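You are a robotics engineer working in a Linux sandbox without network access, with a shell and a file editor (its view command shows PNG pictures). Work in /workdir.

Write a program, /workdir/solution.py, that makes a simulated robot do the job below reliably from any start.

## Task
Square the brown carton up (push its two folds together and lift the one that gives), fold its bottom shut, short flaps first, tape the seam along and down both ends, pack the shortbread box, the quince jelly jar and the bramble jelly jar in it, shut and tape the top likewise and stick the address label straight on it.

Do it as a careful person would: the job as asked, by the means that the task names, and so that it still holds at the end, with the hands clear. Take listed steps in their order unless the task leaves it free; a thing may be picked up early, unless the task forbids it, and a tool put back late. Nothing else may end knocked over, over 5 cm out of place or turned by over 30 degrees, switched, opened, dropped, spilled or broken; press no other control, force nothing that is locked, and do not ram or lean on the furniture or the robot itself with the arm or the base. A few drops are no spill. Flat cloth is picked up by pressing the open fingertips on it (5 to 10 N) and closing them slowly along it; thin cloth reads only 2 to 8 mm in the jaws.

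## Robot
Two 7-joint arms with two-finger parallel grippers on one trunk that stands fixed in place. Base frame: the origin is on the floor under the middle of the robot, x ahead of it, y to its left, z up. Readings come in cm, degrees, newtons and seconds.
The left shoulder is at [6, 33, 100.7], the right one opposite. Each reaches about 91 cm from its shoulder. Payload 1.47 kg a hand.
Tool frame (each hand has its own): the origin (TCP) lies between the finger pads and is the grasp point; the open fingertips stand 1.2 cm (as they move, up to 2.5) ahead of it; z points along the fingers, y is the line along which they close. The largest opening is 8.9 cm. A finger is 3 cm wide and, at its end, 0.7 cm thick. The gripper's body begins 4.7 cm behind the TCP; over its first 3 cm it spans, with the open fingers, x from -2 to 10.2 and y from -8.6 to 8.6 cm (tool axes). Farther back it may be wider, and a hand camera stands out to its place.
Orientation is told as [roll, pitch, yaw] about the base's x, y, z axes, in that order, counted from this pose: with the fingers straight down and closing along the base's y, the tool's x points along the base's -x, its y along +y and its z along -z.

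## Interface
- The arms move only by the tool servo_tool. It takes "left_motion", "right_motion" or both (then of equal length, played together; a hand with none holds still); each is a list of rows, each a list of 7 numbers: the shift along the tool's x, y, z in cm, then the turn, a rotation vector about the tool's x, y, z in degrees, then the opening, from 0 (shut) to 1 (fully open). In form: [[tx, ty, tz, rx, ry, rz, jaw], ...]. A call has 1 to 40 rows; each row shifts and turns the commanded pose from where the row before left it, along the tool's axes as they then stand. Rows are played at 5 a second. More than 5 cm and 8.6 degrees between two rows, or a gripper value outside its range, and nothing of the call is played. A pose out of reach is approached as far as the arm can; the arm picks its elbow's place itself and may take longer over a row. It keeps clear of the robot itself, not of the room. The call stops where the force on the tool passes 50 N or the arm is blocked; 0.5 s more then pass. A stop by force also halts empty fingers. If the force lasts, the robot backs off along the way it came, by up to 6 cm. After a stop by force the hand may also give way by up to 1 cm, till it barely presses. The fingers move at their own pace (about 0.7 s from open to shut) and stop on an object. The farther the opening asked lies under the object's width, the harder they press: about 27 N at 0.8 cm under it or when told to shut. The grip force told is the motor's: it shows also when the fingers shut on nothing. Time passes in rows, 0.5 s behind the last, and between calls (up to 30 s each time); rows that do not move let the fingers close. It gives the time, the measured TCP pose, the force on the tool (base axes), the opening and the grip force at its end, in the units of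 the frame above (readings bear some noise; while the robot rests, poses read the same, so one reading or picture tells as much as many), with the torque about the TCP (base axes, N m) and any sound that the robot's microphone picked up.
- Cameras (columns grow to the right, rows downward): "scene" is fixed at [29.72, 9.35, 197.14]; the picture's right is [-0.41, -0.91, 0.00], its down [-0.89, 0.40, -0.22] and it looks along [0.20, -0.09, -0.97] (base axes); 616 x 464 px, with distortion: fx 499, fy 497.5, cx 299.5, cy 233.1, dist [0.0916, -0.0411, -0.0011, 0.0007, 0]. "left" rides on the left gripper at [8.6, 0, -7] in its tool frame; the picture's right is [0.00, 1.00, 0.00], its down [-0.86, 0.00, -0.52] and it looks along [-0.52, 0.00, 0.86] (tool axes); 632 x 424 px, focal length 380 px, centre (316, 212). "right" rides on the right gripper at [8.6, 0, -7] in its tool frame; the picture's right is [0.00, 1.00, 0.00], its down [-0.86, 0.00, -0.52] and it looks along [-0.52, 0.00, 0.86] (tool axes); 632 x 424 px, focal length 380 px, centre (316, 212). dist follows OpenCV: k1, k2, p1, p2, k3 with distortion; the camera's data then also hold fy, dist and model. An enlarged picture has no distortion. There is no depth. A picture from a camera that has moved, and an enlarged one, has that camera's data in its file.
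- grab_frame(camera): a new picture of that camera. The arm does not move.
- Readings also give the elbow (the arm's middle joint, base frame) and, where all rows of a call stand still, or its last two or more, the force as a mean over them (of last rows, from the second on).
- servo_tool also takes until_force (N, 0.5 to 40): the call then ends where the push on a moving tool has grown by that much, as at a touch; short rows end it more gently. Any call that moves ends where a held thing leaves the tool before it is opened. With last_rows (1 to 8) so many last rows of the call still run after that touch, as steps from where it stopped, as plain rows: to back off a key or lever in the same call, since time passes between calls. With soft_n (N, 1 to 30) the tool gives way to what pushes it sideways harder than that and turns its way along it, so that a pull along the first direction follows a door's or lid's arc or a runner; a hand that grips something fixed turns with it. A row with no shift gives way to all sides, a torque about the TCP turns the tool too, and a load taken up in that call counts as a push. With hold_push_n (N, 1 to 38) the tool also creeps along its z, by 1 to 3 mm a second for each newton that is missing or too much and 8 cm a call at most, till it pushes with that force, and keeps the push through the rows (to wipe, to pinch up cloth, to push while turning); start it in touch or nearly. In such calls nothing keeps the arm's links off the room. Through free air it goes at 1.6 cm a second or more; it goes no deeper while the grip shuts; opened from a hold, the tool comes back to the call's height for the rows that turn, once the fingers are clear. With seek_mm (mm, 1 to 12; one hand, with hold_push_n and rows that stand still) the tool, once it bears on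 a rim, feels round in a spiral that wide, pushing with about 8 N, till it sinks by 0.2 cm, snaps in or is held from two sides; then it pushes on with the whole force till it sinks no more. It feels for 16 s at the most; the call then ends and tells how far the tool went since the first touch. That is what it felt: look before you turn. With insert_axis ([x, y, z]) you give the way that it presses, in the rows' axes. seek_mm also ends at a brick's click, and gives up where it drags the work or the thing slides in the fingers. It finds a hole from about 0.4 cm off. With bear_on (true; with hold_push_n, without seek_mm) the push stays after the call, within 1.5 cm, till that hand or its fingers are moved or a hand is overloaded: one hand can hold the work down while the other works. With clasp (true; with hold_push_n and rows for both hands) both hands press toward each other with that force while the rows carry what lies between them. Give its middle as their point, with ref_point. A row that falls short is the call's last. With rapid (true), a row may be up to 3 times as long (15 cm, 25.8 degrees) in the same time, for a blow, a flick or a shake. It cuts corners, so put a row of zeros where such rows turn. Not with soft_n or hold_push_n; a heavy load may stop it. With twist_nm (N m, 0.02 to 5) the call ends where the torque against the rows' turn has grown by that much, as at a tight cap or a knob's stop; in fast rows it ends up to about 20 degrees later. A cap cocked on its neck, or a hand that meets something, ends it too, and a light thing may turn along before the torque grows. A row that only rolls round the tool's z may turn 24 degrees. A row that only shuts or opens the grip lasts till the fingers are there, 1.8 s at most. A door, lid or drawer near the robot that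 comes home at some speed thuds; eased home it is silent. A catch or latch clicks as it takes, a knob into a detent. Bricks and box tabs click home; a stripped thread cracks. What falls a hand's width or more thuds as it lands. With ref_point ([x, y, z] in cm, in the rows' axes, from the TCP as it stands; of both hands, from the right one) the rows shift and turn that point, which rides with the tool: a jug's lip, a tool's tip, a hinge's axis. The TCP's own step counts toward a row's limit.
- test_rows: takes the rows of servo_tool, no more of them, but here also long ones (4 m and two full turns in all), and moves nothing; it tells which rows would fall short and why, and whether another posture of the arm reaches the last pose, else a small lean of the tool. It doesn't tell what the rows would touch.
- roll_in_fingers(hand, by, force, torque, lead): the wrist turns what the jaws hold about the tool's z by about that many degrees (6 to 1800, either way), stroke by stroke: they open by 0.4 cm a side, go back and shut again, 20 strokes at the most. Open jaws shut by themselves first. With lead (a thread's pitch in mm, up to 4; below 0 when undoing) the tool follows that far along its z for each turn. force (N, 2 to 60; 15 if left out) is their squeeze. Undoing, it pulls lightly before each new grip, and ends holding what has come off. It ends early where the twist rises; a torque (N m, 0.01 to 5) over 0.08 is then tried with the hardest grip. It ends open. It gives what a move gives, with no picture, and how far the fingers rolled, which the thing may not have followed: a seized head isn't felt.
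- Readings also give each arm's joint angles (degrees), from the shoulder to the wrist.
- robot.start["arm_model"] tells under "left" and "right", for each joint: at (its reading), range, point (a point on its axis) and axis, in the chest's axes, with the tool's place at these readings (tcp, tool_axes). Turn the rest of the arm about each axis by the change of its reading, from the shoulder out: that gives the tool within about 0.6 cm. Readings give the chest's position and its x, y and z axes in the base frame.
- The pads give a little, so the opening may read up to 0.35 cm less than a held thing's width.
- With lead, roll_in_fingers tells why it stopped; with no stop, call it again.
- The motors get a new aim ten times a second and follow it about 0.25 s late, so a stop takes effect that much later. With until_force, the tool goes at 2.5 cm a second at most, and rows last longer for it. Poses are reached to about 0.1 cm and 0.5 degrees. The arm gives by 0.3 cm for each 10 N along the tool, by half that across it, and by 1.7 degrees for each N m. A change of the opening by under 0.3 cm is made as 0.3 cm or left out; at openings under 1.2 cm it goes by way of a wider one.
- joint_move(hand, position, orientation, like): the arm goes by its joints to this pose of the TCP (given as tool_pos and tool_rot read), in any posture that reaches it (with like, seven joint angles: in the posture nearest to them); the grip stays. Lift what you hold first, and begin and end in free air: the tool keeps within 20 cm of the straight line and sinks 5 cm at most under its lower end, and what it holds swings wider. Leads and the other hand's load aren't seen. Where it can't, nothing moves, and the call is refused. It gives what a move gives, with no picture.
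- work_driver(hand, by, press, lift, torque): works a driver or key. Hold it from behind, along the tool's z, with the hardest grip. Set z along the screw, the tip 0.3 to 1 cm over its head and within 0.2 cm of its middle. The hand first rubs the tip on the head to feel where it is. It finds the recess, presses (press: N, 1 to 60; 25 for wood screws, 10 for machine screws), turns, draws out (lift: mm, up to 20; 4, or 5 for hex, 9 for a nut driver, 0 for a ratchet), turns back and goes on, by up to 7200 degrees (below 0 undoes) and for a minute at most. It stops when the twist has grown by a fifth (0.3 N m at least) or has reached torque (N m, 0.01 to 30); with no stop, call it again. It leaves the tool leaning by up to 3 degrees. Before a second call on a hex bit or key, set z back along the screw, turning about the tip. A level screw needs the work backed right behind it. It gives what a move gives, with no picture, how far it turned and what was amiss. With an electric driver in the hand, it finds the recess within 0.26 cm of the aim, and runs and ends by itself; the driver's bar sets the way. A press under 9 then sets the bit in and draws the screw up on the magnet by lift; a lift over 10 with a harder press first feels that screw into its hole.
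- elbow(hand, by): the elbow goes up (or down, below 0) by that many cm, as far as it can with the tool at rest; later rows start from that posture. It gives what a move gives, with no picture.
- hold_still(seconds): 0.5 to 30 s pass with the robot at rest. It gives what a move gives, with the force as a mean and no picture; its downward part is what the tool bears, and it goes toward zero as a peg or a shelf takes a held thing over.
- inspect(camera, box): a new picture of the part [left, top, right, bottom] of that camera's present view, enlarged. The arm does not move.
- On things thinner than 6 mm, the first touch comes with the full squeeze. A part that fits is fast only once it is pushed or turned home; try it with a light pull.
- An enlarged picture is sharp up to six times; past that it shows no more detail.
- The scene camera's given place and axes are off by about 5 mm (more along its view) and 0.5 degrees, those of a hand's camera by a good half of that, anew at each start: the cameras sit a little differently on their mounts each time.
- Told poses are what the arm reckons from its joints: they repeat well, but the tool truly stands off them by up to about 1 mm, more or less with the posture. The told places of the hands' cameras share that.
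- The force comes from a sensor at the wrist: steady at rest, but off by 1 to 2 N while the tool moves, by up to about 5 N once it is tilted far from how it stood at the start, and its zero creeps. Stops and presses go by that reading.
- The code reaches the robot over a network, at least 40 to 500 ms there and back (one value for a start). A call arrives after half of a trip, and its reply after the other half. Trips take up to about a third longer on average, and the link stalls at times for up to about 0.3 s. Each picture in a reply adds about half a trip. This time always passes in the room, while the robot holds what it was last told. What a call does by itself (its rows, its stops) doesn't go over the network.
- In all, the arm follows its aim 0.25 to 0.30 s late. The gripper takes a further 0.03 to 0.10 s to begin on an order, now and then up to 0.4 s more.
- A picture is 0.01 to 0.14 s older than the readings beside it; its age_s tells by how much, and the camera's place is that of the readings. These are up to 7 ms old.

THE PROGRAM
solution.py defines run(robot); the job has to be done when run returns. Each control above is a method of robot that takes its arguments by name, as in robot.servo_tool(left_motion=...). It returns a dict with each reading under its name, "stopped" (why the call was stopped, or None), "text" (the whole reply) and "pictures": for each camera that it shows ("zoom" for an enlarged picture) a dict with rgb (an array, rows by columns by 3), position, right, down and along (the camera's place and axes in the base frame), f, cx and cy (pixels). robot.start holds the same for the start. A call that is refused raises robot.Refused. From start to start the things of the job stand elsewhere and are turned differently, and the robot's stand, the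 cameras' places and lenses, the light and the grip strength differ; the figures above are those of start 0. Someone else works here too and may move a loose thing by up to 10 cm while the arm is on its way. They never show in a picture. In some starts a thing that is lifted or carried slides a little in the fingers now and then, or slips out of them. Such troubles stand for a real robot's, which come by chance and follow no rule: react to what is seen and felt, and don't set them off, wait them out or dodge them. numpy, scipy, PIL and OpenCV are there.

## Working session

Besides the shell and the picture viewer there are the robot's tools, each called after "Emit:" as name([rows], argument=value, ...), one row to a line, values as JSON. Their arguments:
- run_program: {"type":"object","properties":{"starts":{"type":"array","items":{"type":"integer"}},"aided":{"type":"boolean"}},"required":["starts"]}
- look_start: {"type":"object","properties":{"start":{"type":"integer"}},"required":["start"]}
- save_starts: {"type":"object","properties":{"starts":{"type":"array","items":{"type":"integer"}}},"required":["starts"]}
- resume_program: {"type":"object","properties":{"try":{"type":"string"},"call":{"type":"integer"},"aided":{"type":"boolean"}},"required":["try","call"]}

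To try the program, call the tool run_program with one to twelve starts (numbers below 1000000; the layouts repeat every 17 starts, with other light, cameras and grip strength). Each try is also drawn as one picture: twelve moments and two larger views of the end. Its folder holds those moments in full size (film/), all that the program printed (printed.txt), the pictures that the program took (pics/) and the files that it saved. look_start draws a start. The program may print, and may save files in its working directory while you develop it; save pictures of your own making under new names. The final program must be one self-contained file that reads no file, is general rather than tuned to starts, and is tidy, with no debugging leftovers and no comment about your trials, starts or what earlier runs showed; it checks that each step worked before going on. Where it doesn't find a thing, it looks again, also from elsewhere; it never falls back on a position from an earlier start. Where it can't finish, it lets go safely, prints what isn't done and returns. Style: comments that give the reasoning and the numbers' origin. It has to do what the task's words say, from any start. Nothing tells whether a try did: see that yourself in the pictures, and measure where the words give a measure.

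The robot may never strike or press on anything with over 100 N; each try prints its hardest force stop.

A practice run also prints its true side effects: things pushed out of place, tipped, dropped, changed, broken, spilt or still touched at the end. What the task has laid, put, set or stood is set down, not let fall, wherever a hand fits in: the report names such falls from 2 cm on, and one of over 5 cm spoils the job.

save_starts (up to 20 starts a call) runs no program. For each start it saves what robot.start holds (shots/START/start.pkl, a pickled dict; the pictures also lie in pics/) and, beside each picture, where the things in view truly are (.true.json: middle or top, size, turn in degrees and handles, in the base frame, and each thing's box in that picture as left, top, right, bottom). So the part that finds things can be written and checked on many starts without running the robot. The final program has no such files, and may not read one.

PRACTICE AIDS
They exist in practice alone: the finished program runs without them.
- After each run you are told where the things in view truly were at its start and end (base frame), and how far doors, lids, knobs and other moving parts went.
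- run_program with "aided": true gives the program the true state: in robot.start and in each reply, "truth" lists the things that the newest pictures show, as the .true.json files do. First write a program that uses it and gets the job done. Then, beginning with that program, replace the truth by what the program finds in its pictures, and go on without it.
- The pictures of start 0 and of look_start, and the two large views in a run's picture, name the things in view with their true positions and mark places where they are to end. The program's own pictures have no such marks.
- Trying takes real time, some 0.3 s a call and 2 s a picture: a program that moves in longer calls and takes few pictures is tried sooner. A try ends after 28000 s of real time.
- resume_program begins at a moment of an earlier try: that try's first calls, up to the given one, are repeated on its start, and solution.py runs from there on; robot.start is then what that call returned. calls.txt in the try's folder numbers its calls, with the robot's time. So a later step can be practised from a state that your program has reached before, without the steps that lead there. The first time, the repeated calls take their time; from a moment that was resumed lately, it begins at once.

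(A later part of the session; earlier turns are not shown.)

View /workdir/tmp/m0.png

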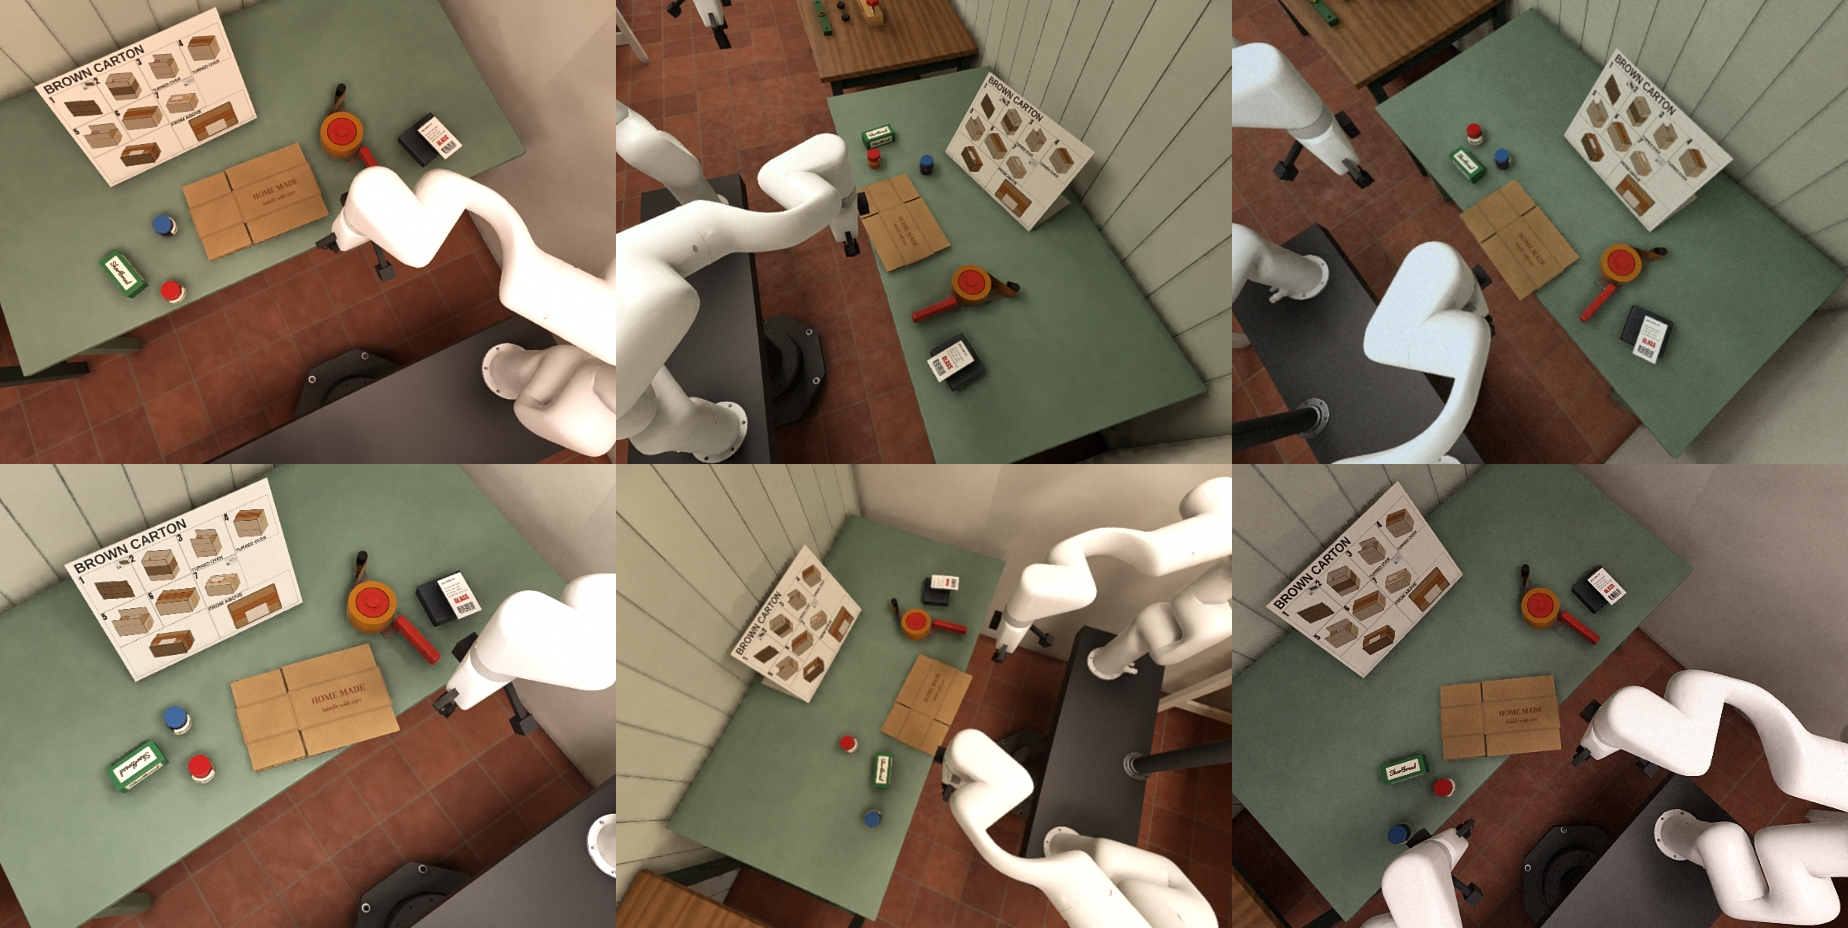

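View /workdir/tmp/m1.png

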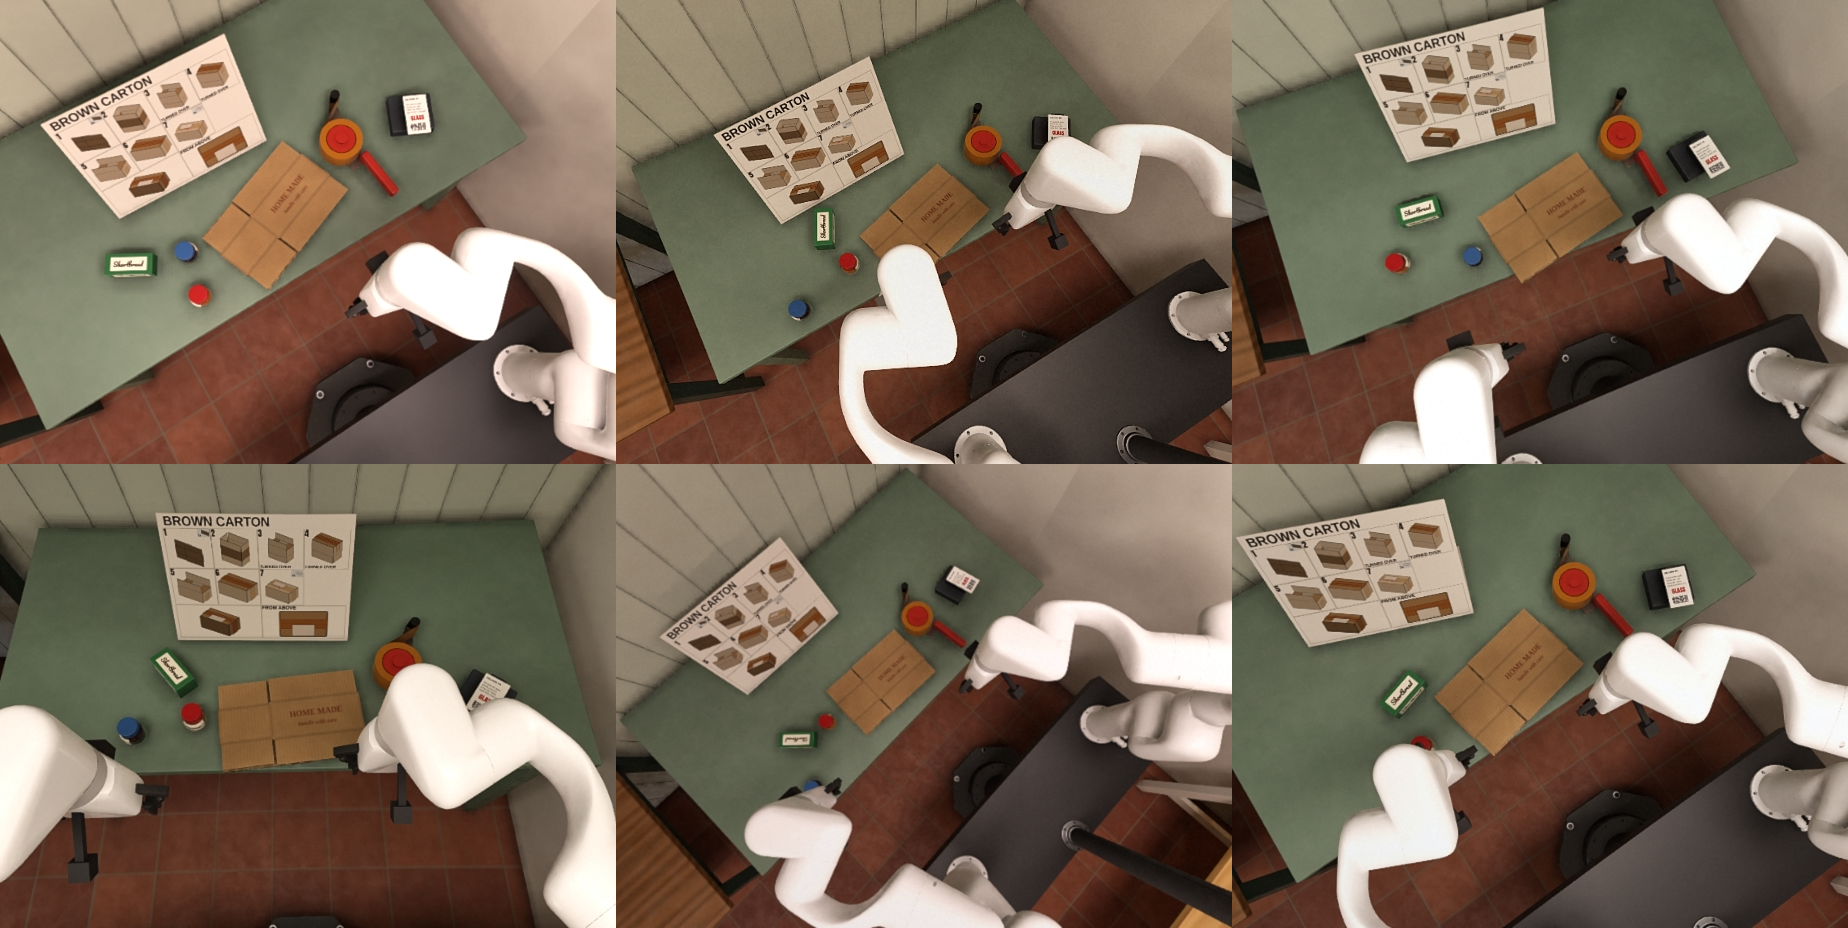

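View /workdir/tmp/m2.png

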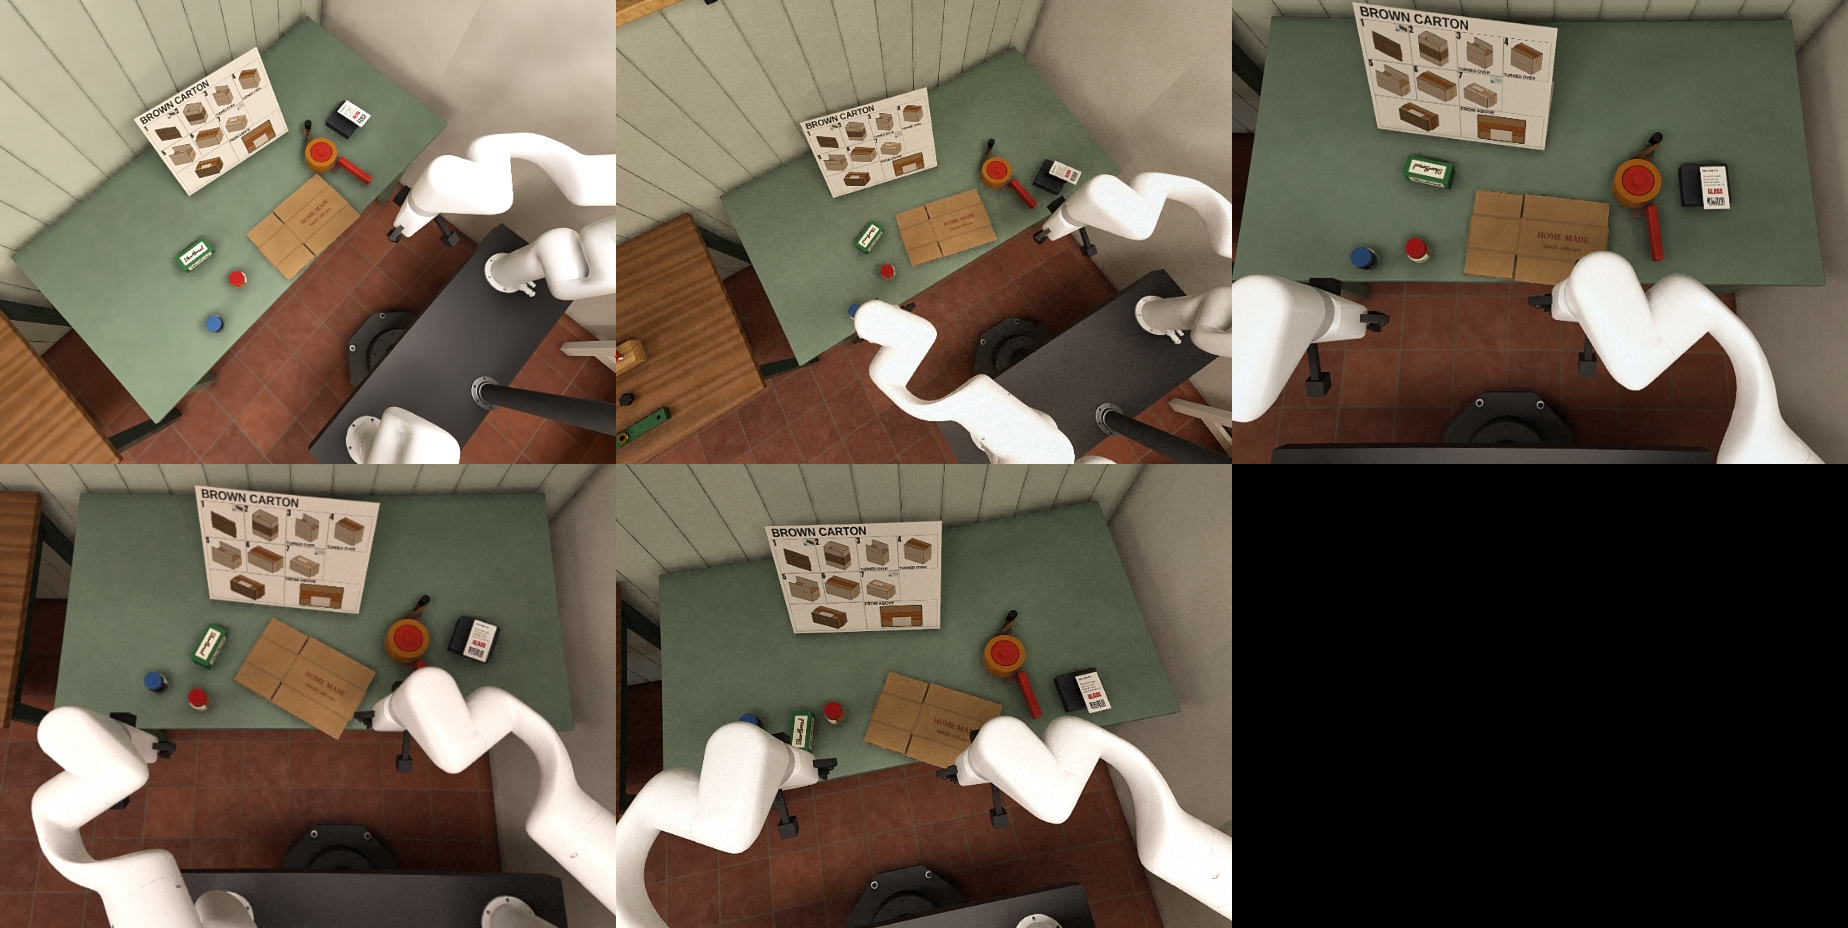

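```bash
mkdir -p /workdir/dev && cd /workdir/dev && cat > lib0.py <<'EOF'
import math, time, json
import numpy as np
import cv2
from scipy.spatial.transform import Rotation as Rot, Slerp
from PIL import Image

R0 = np.diag([-1.0, 1.0, -1.0])
def rpy(r, p, y):
    return Rot.from_euler('xyz', [r, p, y], degrees=True).as_matrix() @ R0
def to_rpy(R):
    return Rot.from_matrix(R @ R0).as_euler('xyz', degrees=True)
def rot(axis, deg):
    a = np.array(axis, float); a /= np.linalg.norm(a)
    return Rot.from_rotvec(a * math.radians(deg)).as_matrix()
def V(*a): return np.array(a, float)

class Bot:
    def __init__(s, robot):
        s.r = robot; s.last = robot.start; s.n = 0
        s.jaw = {h: min(1, robot.start[h + '_grip_width'] / 8.88) for h in ('left', 'right')}
    def pose(s, h):
        return np.array(s.last[h + '_tool_pos'], float), rpy(*s.last[h + '_tool_rot'])
    def rows(s, h, pts, step=4.0, turn=8.0):
        p, R = s.pose(h); out = []
        for w in pts:
            q, Q = w[0], w[1]; j = w[2] if len(w) > 2 and w[2] is not None else s.jaw[h]
            s.jaw[h] = j
            rv = Rot.from_matrix(R.T @ Q).as_rotvec()
            n = max(1, int(math.ceil(max(np.linalg.norm(q - p) / step, math.degrees(np.linalg.norm(rv)) / turn))))
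            d = (q - p) / n; dR = Rot.from_rotvec(rv / n).as_matrix()
            for i in range(n):
                out.append([*(R.T @ d), *np.degrees(rv / n), j]); R = R @ dR
            p, R = np.array(q, float), Q
        return [[float(x) for x in r] for r in out]
    def go(s, h, *pts, step=4.0, turn=8.0, **kw):
        rows = s.rows(h, pts, step, turn)
        for i in range(0, len(rows), 40):
            s.last = s.r.servo_tool(**{h + '_motion': rows[i:i + 40]}, **kw)
            if s.last['stopped']: print('STOP', s.last['stopped']); break
        return s.last
    def save(s, pic, name):
        Image.fromarray(pic['rgb']).save(name + '.png')
        json.dump({k: (v.tolist() if hasattr(v, 'tolist') else v) for k, v in pic.items() if k != 'rgb'}, open(name + '.json', 'w'))
    def snap(s, cam, name, box=None):
        r = s.r.grab_frame(camera=cam) if box is None else s.r.inspect(camera=cam, box=box)
        pic = r['pictures'][cam if box is None else 'zoom']; s.save(pic, name); return r

def cam_pose(eye, target, up=(0, 0, 1)):
    """tool pose that puts the hand camera at eye, looking at target; picture's up toward `up`"""
    a = V(*target) - V(*eye); a /= np.linalg.norm(a)
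    r = np.cross(a, up); r /= np.linalg.norm(r); d = np.cross(a, r)
    C = np.column_stack([r, d, a])
    Ct = np.column_stack([[0, 1, 0], [-0.8555, 0, -0.5178], [-0.5178, 0, 0.8555]])
    R = Rot.from_matrix(C @ Ct.T).as_matrix()
    return V(*eye) - R @ V(8.6, 0, -7), R
EOF
cat > e1.py <<'EOF'
def run(robot):
    b = Bot(robot)
    print(json.dumps(robot.start.get('truth'))[:3000])
    r = b.snap('scene', 'card', [30, 0, 270, 195]); print(r['text'], r.keys())
    b.snap('scene', 'gun', [300, 70, 480, 200])
    r = b.go('right', (V(62, -24, 100), rpy(0, 0, 0))); print(r['text'], r['pictures'].keys())
    b.snap('right', 'g0')
    r = b.go('right', (V(70, -24, 92), rpy(0, 25, 0))); print(r['text'])
    b.snap('right', 'g1')
    r = b.go('right', (V(80, -21, 88), rpy(0, 30, 0))); print(r['text'])
    b.snap('right', 'g2')
    r = b.go('right', (V(66, -43, 95), rpy(0, 25, 0))); print(r['text'])
    b.snap('right', 'l0')
    r = b.go('right', (V(55, -43, 86), rpy(0, -25, 0))); print(r['text'])
    b.snap('right', 'l1')
    r = b.go('right', (V(55, -23, 84), rpy(0, -35, 0))); print(r['text'])
    b.snap('right', 'g3')
    r = b.go('right', (V(52, 4, 84), rpy(0, -35, 0))); print(r['text'])
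    b.snap('right', 'c0')
    r = b.go('right', (V(70, 4, 100), rpy(0, -25, 0))); print(r['text'])
    b.snap('right', 'card1')
    b.snap('scene', 'sc1')
    r = b.go('right', (V(70, 4, 95), rpy(0, 25, 0))); print(r['text'])
    b.snap('right', 'c1')
EOF
cat lib0.py e1.py > ../solution.py
```

```text
(no output)
```

Emit:
run_program(starts=[0], aided=true)

```text
start 0: the program ran to its end; ended at 19 s after 21 calls; force stops 0; side effects: none; picture: runs/002_start0/film.png
truly, at the start (base frame, cm): brown carton middle [69.4, 10.8, 74.2], turned -93.0 degrees; shortbread box middle [64.6, 41.2, 76.2], turned -163.0 degrees; brown carton inside top [65.5, 11.0, 80.3], turned -93.0 degrees; quince jelly jar middle [55.6, 31.9, 77.0], turned -65.0 degrees; bramble jelly jar middle [71.6, 27.9, 77.0], turned -4.0 degrees; address label middle [62.9, -43.2, 81.5], turned -75.0 degrees; brown carton back bottom flap middle [61.3, -0.9, 75.0], turned to 0.0 degrees (shut 90.0, open 0.0); brown carton back wall middle [68.9, -1.2, 75.0], turned to 178.0 degrees (shut 90.0, open 0.0); brown carton front bottom flap middle [61.8, 11.1, 74.2], turned to 0.0 degrees (shut 90.0, open 0.0); brown carton left bottom flap middle [62.4, 15.6, 74.8], turned to 0.0 degrees (shut 90.0, open 0.0); red tape gun middle [71.9, -23.8, 76.9], turned 5.0 degrees; brown carton back top flap middle [76.5, -1.5, 75.0], turned to 0.0 degrees (shut 90.0, open 0.0)
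truly, at the end (base frame, cm): brown carton middle [69.4, 10.8, 74.2], turned -93.0 degrees; shortbread box middle [64.6, 41.2, 76.2], turned -163.0 degrees; brown carton inside top [65.5, 11.0, 80.3], turned -93.0 degrees; quince jelly jar middle [55.6, 31.9, 77.0], turned -65.0 degrees; bramble jelly jar middle [71.6, 27.9, 77.0], turned -4.0 degrees; address label middle [62.9, -43.2, 81.5], turned -75.0 degrees; brown carton back wall middle [68.9, -1.2, 75.0], turned to 178.0 degrees (shut 90.0, open 0.0); brown carton back top flap middle [76.5, -1.5, 75.0], turned to 0.0 degrees (shut 90.0, open 0.0); brown carton back bottom flap middle [61.3, -0.9, 75.0], turned to 0.0 degrees (shut 90.0, open 0.0); brown carton front top flap middle [77.0, 10.4, 74.2], turned to 0.0 degrees (shut 90.0, open 0.0); brown carton left wall middle [69.6, 15.3, 74.8], turned to 2.0 degrees (shut 90.0, open 0.0); brown carton front bottom flap middle [61.8, 11.1, 74.2], turned to 0.0 degrees (shut 90.0, open 0.0); brown carton left top flap middle [76.9, 15.0, 74.8], turned to 0.0 degrees (shut 90.0, open 0.0); brown carton left bottom flap middle [62.4, 15.6, 74.8], turned to 0.0 degrees (shut 90.0, open 0.0); leaflet middle [98.7, 16.6, 87.3], turned -87.0 degrees; red tape gun middle [71.9, -23.8, 76.9], turned 5.0 degrees
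truly, parts that move: brown carton back bottom flap turns from 90 (shut) to 0 (open) degrees: 0 at the start, 0 to 0 on the way, 0 at the end; brown carton back wall turns from 90 (shut) to 0 (open) degrees: 178 at the start, 178 to 178 on the way, 178 at the end; brown carton front bottom flap turns from 90 (shut) to 0 (open) degrees: 0 at the start, 0 to 0 on the way, 0 at the end; brown carton left bottom flap turns from 90 (shut) to 0 (open) degrees: 0 at the start, 0 to 0 on the way, 0 at the end; brown carton back top flap turns from 90 (shut) to 0 (open) degrees: 0 at the start, 0 to 0 on the way, 0 at the end; brown carton right bottom flap turns from 90 (shut) to 0 (open) degrees: -0 at the start, -0 to -0 on the way, -0 at the end; brown carton right wall turns from 90 (shut) to 0 (open) degrees: 2 at the start, 2 to 2 on the way, 2 at the end; brown carton right top flap turns from 90 (shut) to 0 (open) degrees: -0 at the start, -0 to -0 on the way, -0 at the end
 turn about the tool's z of: [260.0, -90.0]
chest position: [0.02, 0.02, 100.68]
chest axes: [[1.0, 0.0, 0.0], [0.0, 1.0, -0.0001], [0.0, 0.0001, 1.0]]
t: 14.2
left_tool_pos: [29.58, 65.38, 103.31]
left_tool_rot: [0.0, 0.0, 0.0]
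left_ft_force: [0.2, 0.3, 0.1]
left_torque: [-0.04, 0.03, -0.01]
left_grip_width: 8.88
left_grasp_force: 0.1
left_joint angles: [-34.3, -15.9, -17.4, 121.7, -4.9, 73.6, 130.4]
left_elbow: [2.4, 32.51, 130.2]
right_tool_pos: [51.9, 3.97, 83.89]
right_tool_rot: [-0.3, -34.9, 0.1]
right_ft_force: [0.4, 0.1, -0.1]
right_torque: [-0.01, 0.02, 0.01]
right_grip_width: 8.88
right_grasp_force: 0.0
right_joint angles: [2.7, 30.1, 45.4, 116.1, -80.6, 42.4, -76.6]
right_elbow: [23.69, -28.4, 124.2]
right joints allow a turn about the tool's z of: [250.0, -100.0]
chest position: [0.03, 0.01, 100.68]
chest axes: [[1.0, 0.0001, -0.0001], [-0.0001, 1.0, 0.0], [0.0001, 0.0, 1.0]]
t: 16.5
left_tool_pos: [29.59, 65.38, 103.29]
left_tool_rot: [0.0, 0.0, 0.0]
left_ft_force: [0.1, 0.1, 0.1]
left_torque: [0.0, 0.02, 0.01]
left_grip_width: 8.88
left_grasp_force: 0.1
left_joint angles: [-34.3, -15.9, -17.4, 121.7, -4.9, 73.6, 130.4]
left_elbow: [2.48, 32.53, 130.2]
right_tool_pos: [69.9, 4.03, 100.08]
right_tool_rot: [0.3, -25.0, 0.4]
right_ft_force: [0.4, 0.0, -0.1]
right_torque: [0.0, 0.03, -0.01]
right_grip_width: 8.88
right_grasp_force: 0.0
right_joint angles: [8.3, 48.1, 48.1, 60.5, -53.7, 67.9, -126.6]
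right_elbow: [29.29, -25.69, 117.7]
right joints allow a turn about the tool's z of: [310.0, -50.0]
chest position: [0.03, 0.01, 100.68]
chest axes: [[1.0, 0.0, -0.0001], [0.0, 1.0, 0.0], [0.0001, 0.0, 1.0]]
t: 18.5
left_tool_pos: [29.56, 65.4, 103.31]
left_tool_rot: [-0.1, 0.0, 0.0]
left_ft_force: [0.0, 0.0, 0.0]
left_torque: [0.0, 0.01, 0.0]
left_grip_width: 8.88
left_grasp_force: 0.0
left_joint angles: [-34.3, -15.9, -17.4, 121.7, -4.8, 73.6, 130.4]
left_elbow: [2.48, 32.49, 130.3]
right_tool_pos: [69.75, 4.02, 98.86]
right_tool_rot: [0.3, -13.1, 0.2]
right_ft_force: [0.4, 0.1, 0.0]
right_torque: [-0.01, 0.06, 0.0]
right_grip_width: 8.88
right_grasp_force: 0.1
right_joint angles: [24.9, 64.6, 44.0, 20.9, -47.6, 89.3, -141.5]
right_elbow: [29.99, -17.89, 109.83]
right hand out of reach, approached as far as the arm can: row 3 (row 3: the arm is stretched; short by 0.7 cm and 7.0 degrees)
right joints allow a turn about the tool's z of: [320.0, -30.0]
chest position: [0.02, 0.01, 100.68]
chest axes: [[1.0, 0.0, 0.0], [0.0, 1.0, 0.0], [0.0, 0.0, 1.0]]
```

```bash
cd /workdir/runs/002_start0; ls . pics film; cat calls.txt; grep -n -i "reach\|right_tool" printed.txt; head -c 3000 printed.txt
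```

```text
.:
c0.json
c0.png
c1.json
c1.png
calls.txt
card.json
card.png
card1.json
card1.png
film
film.png
g0.json
g0.png
g1.json
g1.png
g2.json
g2.png
g3.json
g3.png
gun.json
gun.png
l0.json
l0.png
l1.json
l1.png
pics
printed.txt
sc1.json
sc1.png
solution.py

film:
00_0s.png
01_0s.png
02_6s.png
03_6s.png
04_6s.png
05_12s.png
06_12s.png
07_17s.png
08_17s.png
09_17s.png
10_19s.png
11_19s.png

pics:
000_left.json
000_left.png
000_right.json
000_right.png
000_scene.json
000_scene.png
001_zoom.json
001_zoom.png
002_zoom.json
002_zoom.png
004_right.json
004_right.png
006_right.json
006_right.png
009_right.json
009_right.png
011_right.json
011_right.png
013_right.json
013_right.png
016_right.json
016_right.png
018_right.json
018_right.png
020_right.json
020_right.png
021_scene.json
021_scene.png
023_right.json
023_right.png
1 0.1 s inspect
2 0.4 s inspect
3 2.5 s servo_tool
4 2.6 s grab_frame
5 4.4 s servo_tool
6 4.5 s grab_frame
7 5.5 s servo_tool
8 5.6 s grab_frame
9 7.1 s servo_tool
10 7.2 s grab_frame
11 9.7 s servo_tool
12 9.8 s grab_frame
13 11.8 s servo_tool
14 11.9 s grab_frame
15 14.2 s servo_tool
16 14.2 s grab_frame
17 16.5 s servo_tool
18 16.6 s grab_frame
19 16.9 s grab_frame
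20 18.5 s servo_tool
21 18.6 s grab_frame
12:right_tool_pos: [62.04, -24.05, 100.0]
13:right_tool_rot: [0.1, 0.0, 0.0]
32:right_tool_pos: [67.39, -24.02, 94.58]
33:right_tool_rot: [0.1, 16.6, 0.0]
40:right hand out of reach, approached as far as the arm can: row 3 (row 3: the arm is stretched; short by 0.9 cm and 2.0 degrees)
53:right_tool_pos: [67.32, -23.97, 94.48]
54:right_tool_rot: [0.0, 17.0, 0.0]
61:right hand out of reach, approached as far as the arm can: row 1 (row 1: the arm is stretched; short by 3.6 cm and 3.0 degrees)
74:right_tool_pos: [66.82, -29.79, 94.55]
75:right_tool_rot: [0.1, 19.1, -0.2]
82:right hand out of reach, approached as far as the arm can: row 2 (row 2: joint 7 at its end (1 is at the shoulder); short by 1.8 cm and 1.0 degrees)
95:right_tool_pos: [55.0, -42.95, 86.03]
96:right_tool_rot: [-0.3, -24.9, 0.1]
115:right_tool_pos: [55.0, -23.04, 84.08]
116:right_tool_rot: [0.4, -34.9, -0.3]
135:right_tool_pos: [51.9, 3.97, 83.89]
136:right_tool_rot: [-0.3, -34.9, 0.1]
155:right_tool_pos: [69.9, 4.03, 100.08]
156:right_tool_rot: [0.3, -25.0, 0.4]
175:right_tool_pos: [69.75, 4.02, 98.86]
176:right_tool_rot: [0.3, -13.1, 0.2]
183:right hand out of reach, approached as far as the arm can: row 3 (row 3: the arm is stretched; short by 0.7 cm and 7.0 degrees)
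[{"name": "brown carton", "centre": [69.4, 10.8, 74.2], "size": [21.0, 9.1, 0.4], "yaw": -93.0, "tilt": 0, "foot_top_z": [74.0, 74.3]}, {"name": "shortbread box", "centre": [64.6, 41.2, 76.2], "size": [11.0, 5.0, 4.5], "yaw": -163.0, "tilt": 0, "foot_top_z": [74.0, 78.5]}, {"name": "brown carton inside", "top": [65.5, 11.0, 80.3], "size": [19.8, 10.8], "yaw": -93.0}, {"name": "quince jelly jar", "centre": [55.6, 31.9, 77.0], "size": [5.2, 5.2, 6.0], "yaw": -65.0, "tilt": 0, "foot_top_z": [74.0, 80.0]}, {"name": "bramble jelly jar", "centre": [71.6, 27.9, 77.0], "size": [5.2, 5.2, 6.0], "yaw": -4.0, "tilt": 0, "foot_top_z": [74.0, 80.0]}, {"name": "address label", "centre": [62.9, -43.2, 81.5], "size": [5.6, 10.0, 0.0], "yaw": -75.0, "tilt": 0, "foot_top_z": [81.4, 81.6]}, {"name": "brown carton back bottom flap", "centre": [61.3, -0.9, 75.0], "handles": [[58.9, -4.2, 75.0]], "moves": "turns", "axis": [-0.04, -1.0, 0.0], "pivot": [64.3, -1.0, 75.0], "now": 0.0, "shut_open": [90.0, 0.0]}, {"name": "brown carton back wall", "centre": [68.9, -1.2, 75.0], "moves": "turns", "axis": [-1.0, 0.04, 0.0], "pivot": [68.4, -11.7, 74.8], "now": 178.0, "shut_open": [90.0, 0.0]}, {"name": "brown carton front bottom flap", "centre": [61.8, 11.1, 74.2], "handles": [[59.7, 14.6, 74.2]], "moves": "turns", "axis": [0.04, 1.0, 0.0], "pivot": [64.9, 11.0, 74.2], "now": 0.0, "shut_open": [90.0, 0.0]}, {"name": "brown carton left bottom flap", "centre": [62.4, 15.6, 74.8], "handles": [[60.1, 13.8, 74.8]], "moves": "turns", "axis": [-0.04, -1.0, 0.03], "pivot": [65.4, 15.5, 74.8], "now": 0.0, "shut_open": [90.0, 0.0]}, {"name": "red tape gun", "centre": [71.9, -23.8, 76.9], "size": [30.7, 12.5, 5.8], "yaw": 5.0, "tilt": 0, "foot_top_z": [74.0, 79.8], "handles": [[62.7, -26.3, 76.9]]}, {"name": "brown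 carton back top flap", "centre": [76.5, -1.5, 75.0], "handles": [[78.7, -1.6, 75.0]], "moves": "turns", "axis": [0.04, 1.0, 0.0], "pivot": [73.4, -1.4, 75.0], "now": 0.0, "shut_open": [90.0, 0.0]}]
2.40 times; it has an f, cx and cy of its own dict_keys(['stopped', 'text', '2.40 times; it has an f, cx and cy of its own', 'truth', 'pictures'])
t: 2.5
left_tool_pos: [29.57, 65.39, 103.31]
left_tool_rot: [0.0, 0.0, 0.0]
left_ft_force: [0.1, -0.1, 0.1]
left_torque: [0.01, 0.03, -0.01]
left_grip_width: 8.88
left_grasp_force: 0.1
left_joint angles: [-34.3, -15.9, -17.4, 121.7, -4.9, 73.6, 130.4]
left_elbow: [2.51, 32.51, 130.3]
right_tool_pos: [62.04, -24.05, 100.0]
right_tool_rot: [0.1, 0.0, 0.0]
right_ft_force: [0.0, 0.3, 0.1]
right_torque: [-0.05, -0.02, 0.0]
right_grip_width: 8.88
right_grasp_force: 0.1
right_joint angles: [12.5, 18.2, -4.2, 88.1, 1.5, 73.7, -172.0]
right_elbow: [19.9, -30.31, 126.9]
right joints allow a turn about the tool's z of: [360.0, 0.0]
chest position: [0.02, 0.01, 100.68]
chest axes: [[1.0, 0.0, 0.0], [0.0, 1.0, 0.0], [0.0, 0.0, 1.0]] dict_keys([])
t: 4.4
left_tool_pos: [29.58, 65.39, 103.31]
left_tool_rot: [-0.1, 0.0, 0.0]
left_ft_force: [0.5, 0.2, -0
```

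View /workdir/runs/002_start0/film.png

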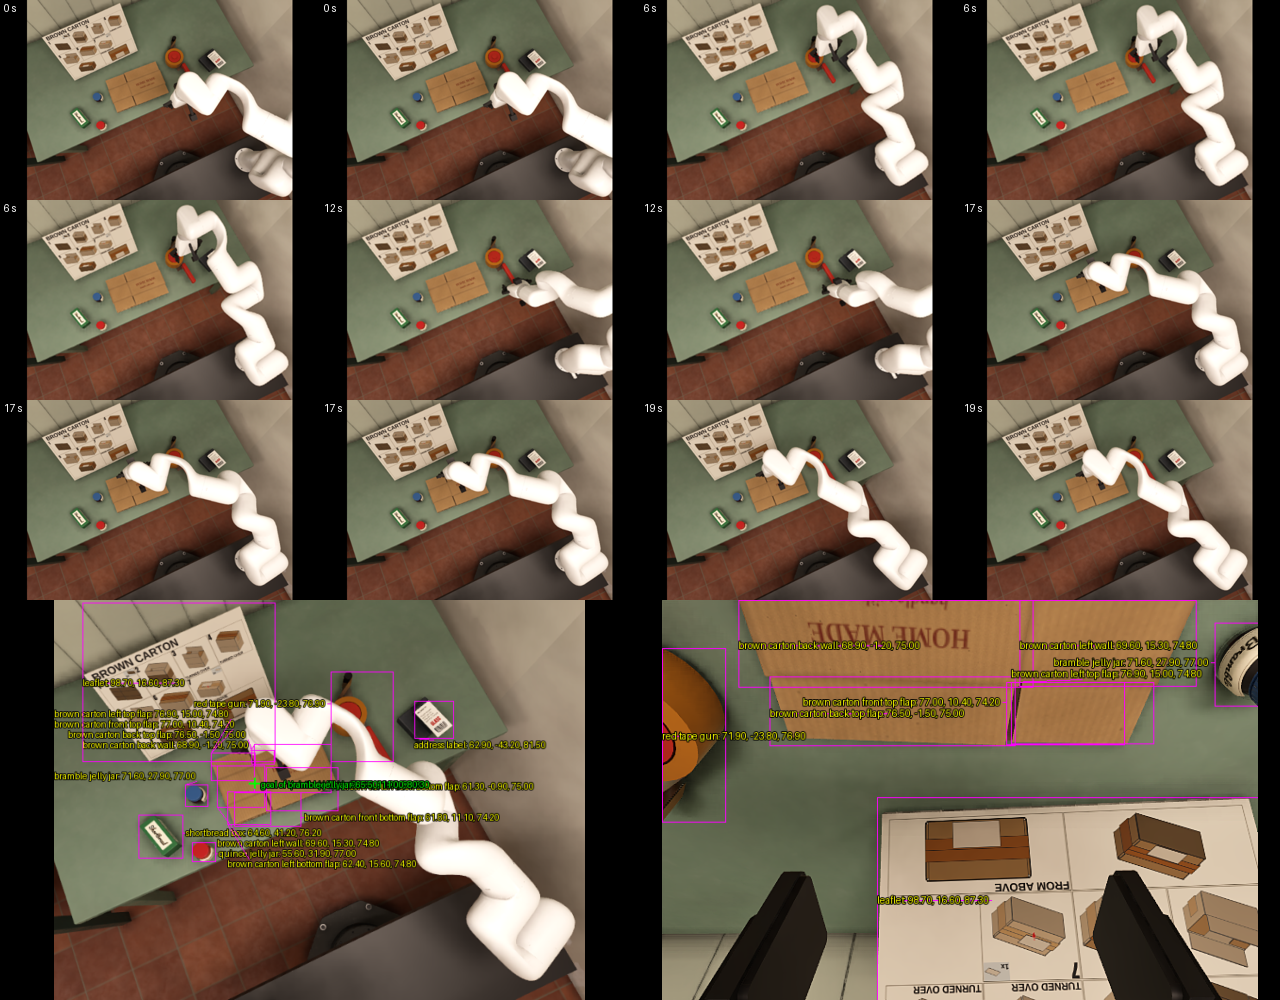

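```bash
cd /workdir; cat > dev/mont.py <<'EOF'
import sys
from PIL import Image, ImageDraw
def mont(files, out, cols=2, scale=1.0):
    ims=[Image.open(f).convert('RGB') for f in files]
    ims=[i.resize((int(i.width*scale),int(i.height*scale)),Image.LANCZOS) for i in ims]
    w=max(i.width for i in ims); h=max(i.height for i in ims)
    W=Image.new('RGB',(w*cols,h*((len(ims)+cols-1)//cols)))
    for k,(i,f) in enumerate(zip(ims,files)):
        ImageDraw.Draw(i).text((3,3),f.split('/')[-1],fill=(255,255,0))
        W.paste(i,((k%cols)*w,(k//cols)*h))
    W.save(out)
if __name__=='__main__':
    mont(sys.argv[3:], '/workdir/tmp/m.png', int(sys.argv[1]), float(sys.argv[2]))
EOF
cd runs/002_start0; python3 ../../dev/mont.py 3 1 g0.png g1.png g3.png l1.png c0.png gun.png; python3 -c "
from PIL import Image
i=Image.open('card.png'); print(i.size); i.resize((i.width*2,i.height*2),Image.LANCZOS).save('/workdir/tmp/card.png')"
```

```text
(616, 462)
```

View /workdir/tmp/m.png

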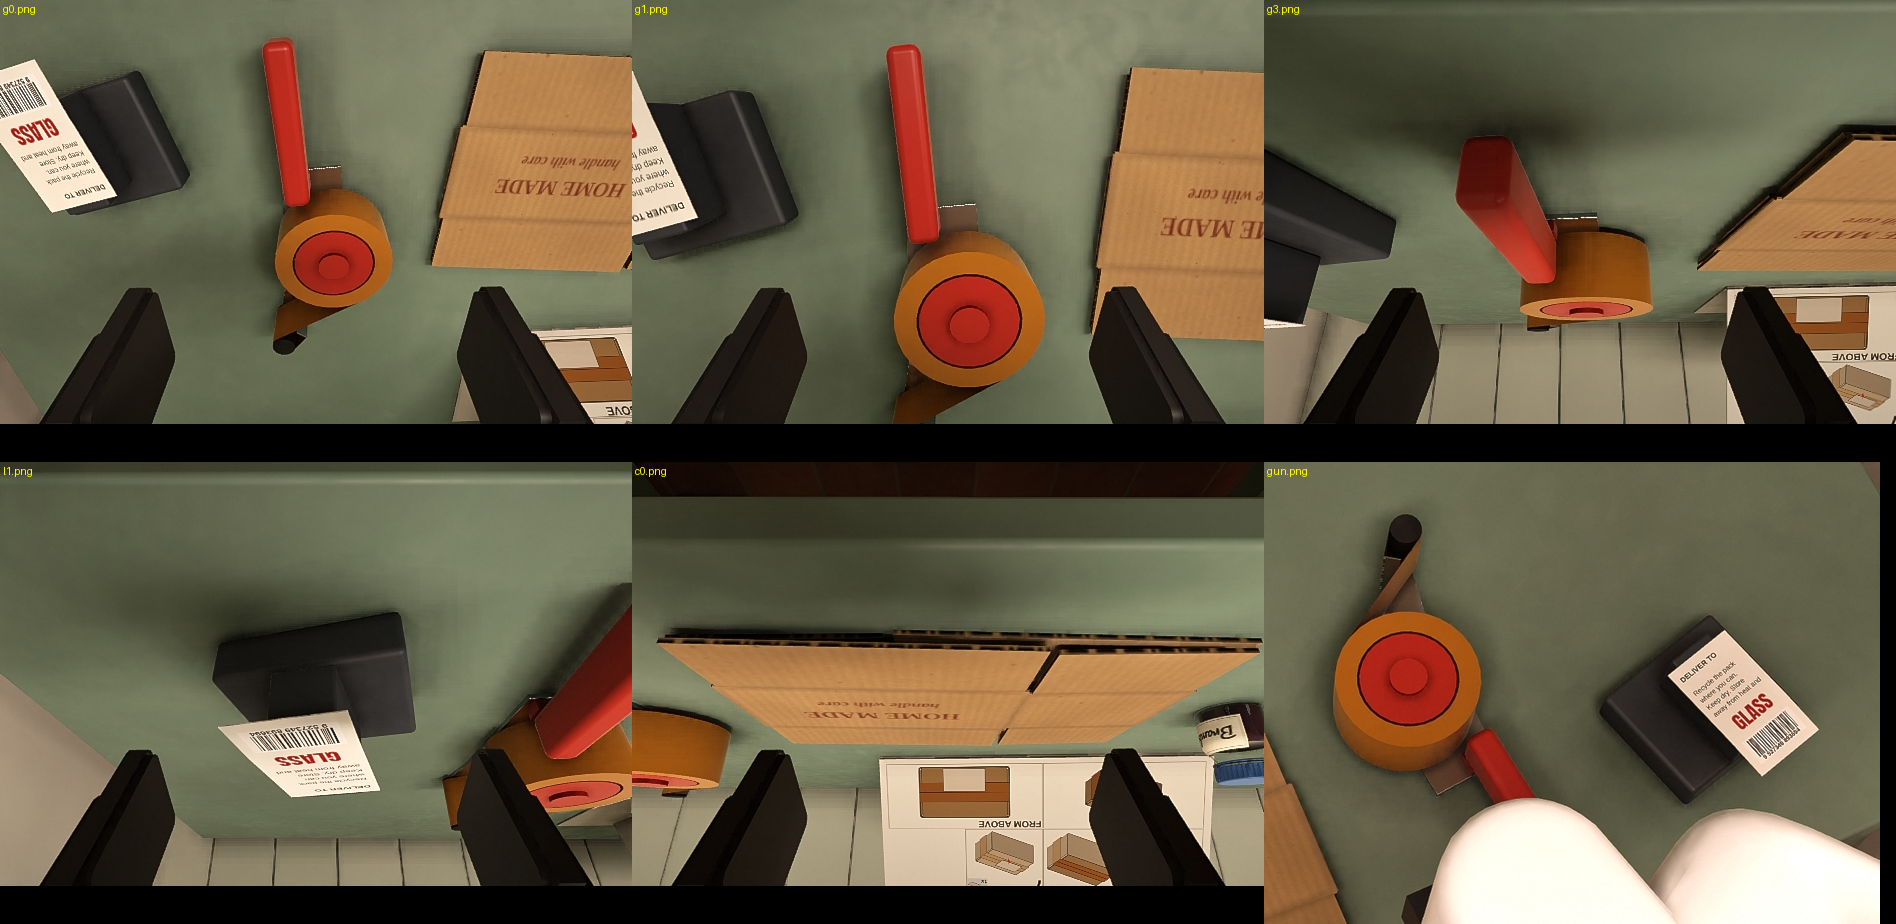

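View /workdir/tmp/card.png

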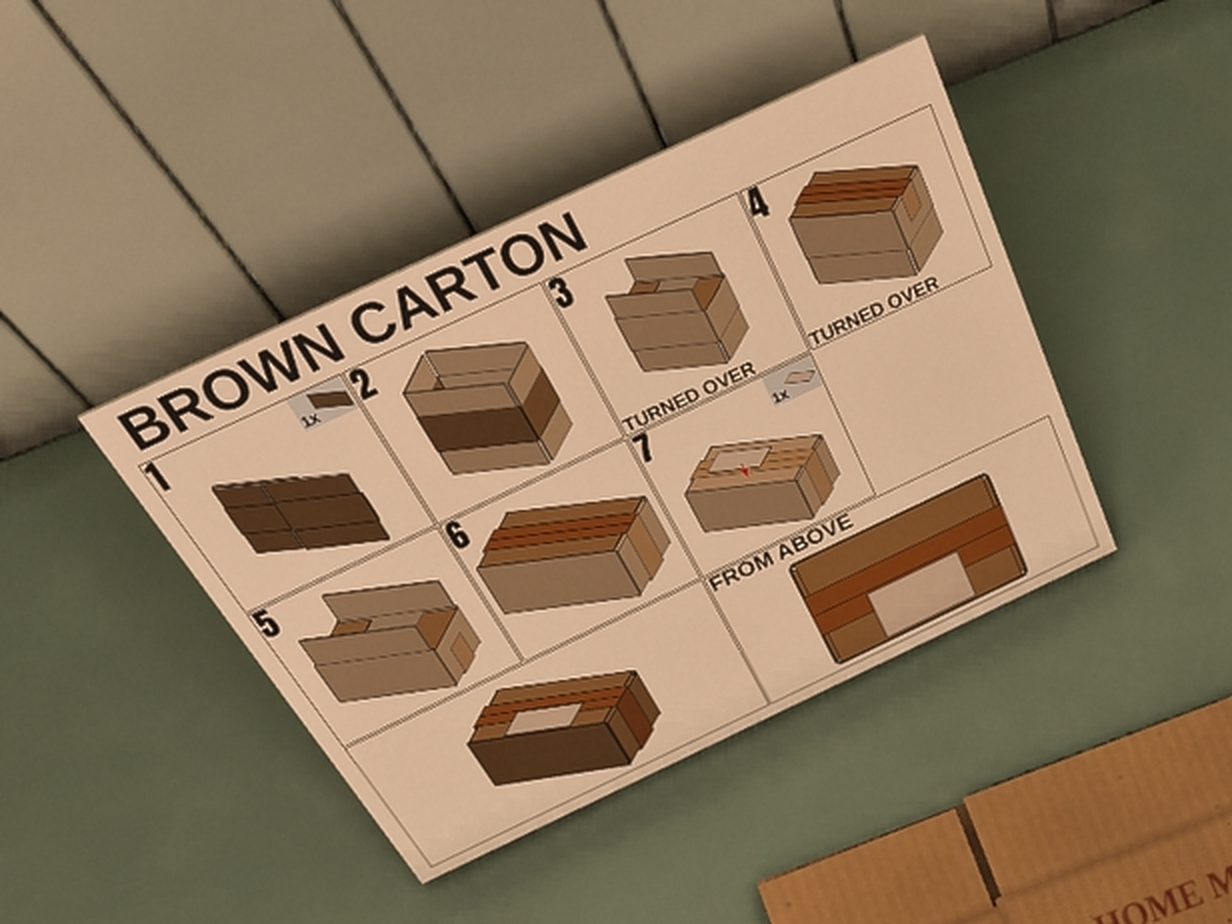

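```bash
cd /workdir/dev && cat > kin.py <<'EOF'
class Arm:
    """forward and inverse kinematics from robot.start['arm_model']"""
    def __init__(s, m, chest):
        s.q0 = np.radians(m['at']); s.lim = np.radians(m['range'])
        s.pt = np.array(m['point']) + chest; s.ax = np.array(m['axis']); s.ax /= np.linalg.norm(s.ax, axis=1)[:, None]
        s.tcp = np.array(m['tcp']) + chest; s.R = Rot.from_matrix(np.array(m['tool_axes']).T).as_matrix()
    def fk(s, q):
        R = np.eye(3); t = np.zeros(3); P = []; A = []
        for i in range(7):
            P.append(R @ s.pt[i] + t); A.append(R @ s.ax[i])
            Ri = cv2.Rodrigues(s.ax[i] * (q[i] - s.q0[i]))[0]
            t = R @ (s.pt[i] - Ri @ s.pt[i]) + t; R = R @ Ri
        return R @ s.tcp + t, R @ s.R, np.array(P), np.array(A)
    def ik(s, p, R, q, n=60, rest=None):
        q = np.array(q, float)
        for it in range(n):
            pp, RR, P, A = s.fk(q)
            e = np.r_[(p - pp) / 30, cv2.Rodrigues(R @ RR.T)[0].ravel()]
            if np.linalg.norm(e) < 1e-3: return q, True
            J = np.vstack([np.cross(A, pp - P).T / 30, A.T])
            dq = J.T @ np.linalg.solve(J @ J.T + 1e-3 * np.eye(6), e)
            m = np.abs(dq).max()
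            q = np.clip(q + dq * min(1, 0.3 / m), s.lim[:, 0] + .05, s.lim[:, 1] - .05)
        return q, False
EOF
cat > e2.py <<'EOF'
def run(robot):
    b = Bot(robot)
    def look(name, eye, tgt, up):
        p, R = cam_pose(eye, tgt, up)
        r = b.go('right', (p, R)); print(name, p.round(1), to_rpy(R).round(), r['right_tool_pos'], r['right_tool_rot'], r['right_joint angles'], [l for l in r['text'].split('\n') if 'reach' in l])
        r = b.snap('right', name)
        for t in r['truth']: seen[t['name']] = t
    seen = {}
    b.go('right', (V(55, -24, 100), rpy(0, 0, -90)))
    b.go('right', (V(60, -24, 98), rpy(0, 0, -179)))
    look('g0', (74, -24, 108), (74, -24, 74), (1, 0, 0))
    look('g1', (82, -24, 96), (82, -24, 74), (1, 0, 0))
    b.snap('right', 'g1z', [200, 80, 440, 240])
    look('g2', (66, -24, 96), (66, -24, 74), (1, 0, 0))
    look('l0', (63, -43, 100), (63, -43, 74), (1, 0, 0))
    look('l1', (48, -46, 92), (63, -43, 80), (0, 0, 1))
    b.go('right', (V(60, -40, 100), rpy(0, -30, -179)))
    look('g3', (78, -42, 92), (83, -25, 77), (0, 0, 1))
    b.snap('right', 'g3z', [200, 130, 440, 290])
    b.go('right', (V(65, -24, 102), rpy(0, -30, -179)))
    look('c0', (69, 5, 108), (69, 5, 74), (1, 0, 0))
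    look('card', (76, 12, 106), (98, 16, 87), (0, 0, 1))
    for t in seen.values(): print(t)
EOF
cat lib0.py e2.py > ../solution.py
```

```text
(no output)
```

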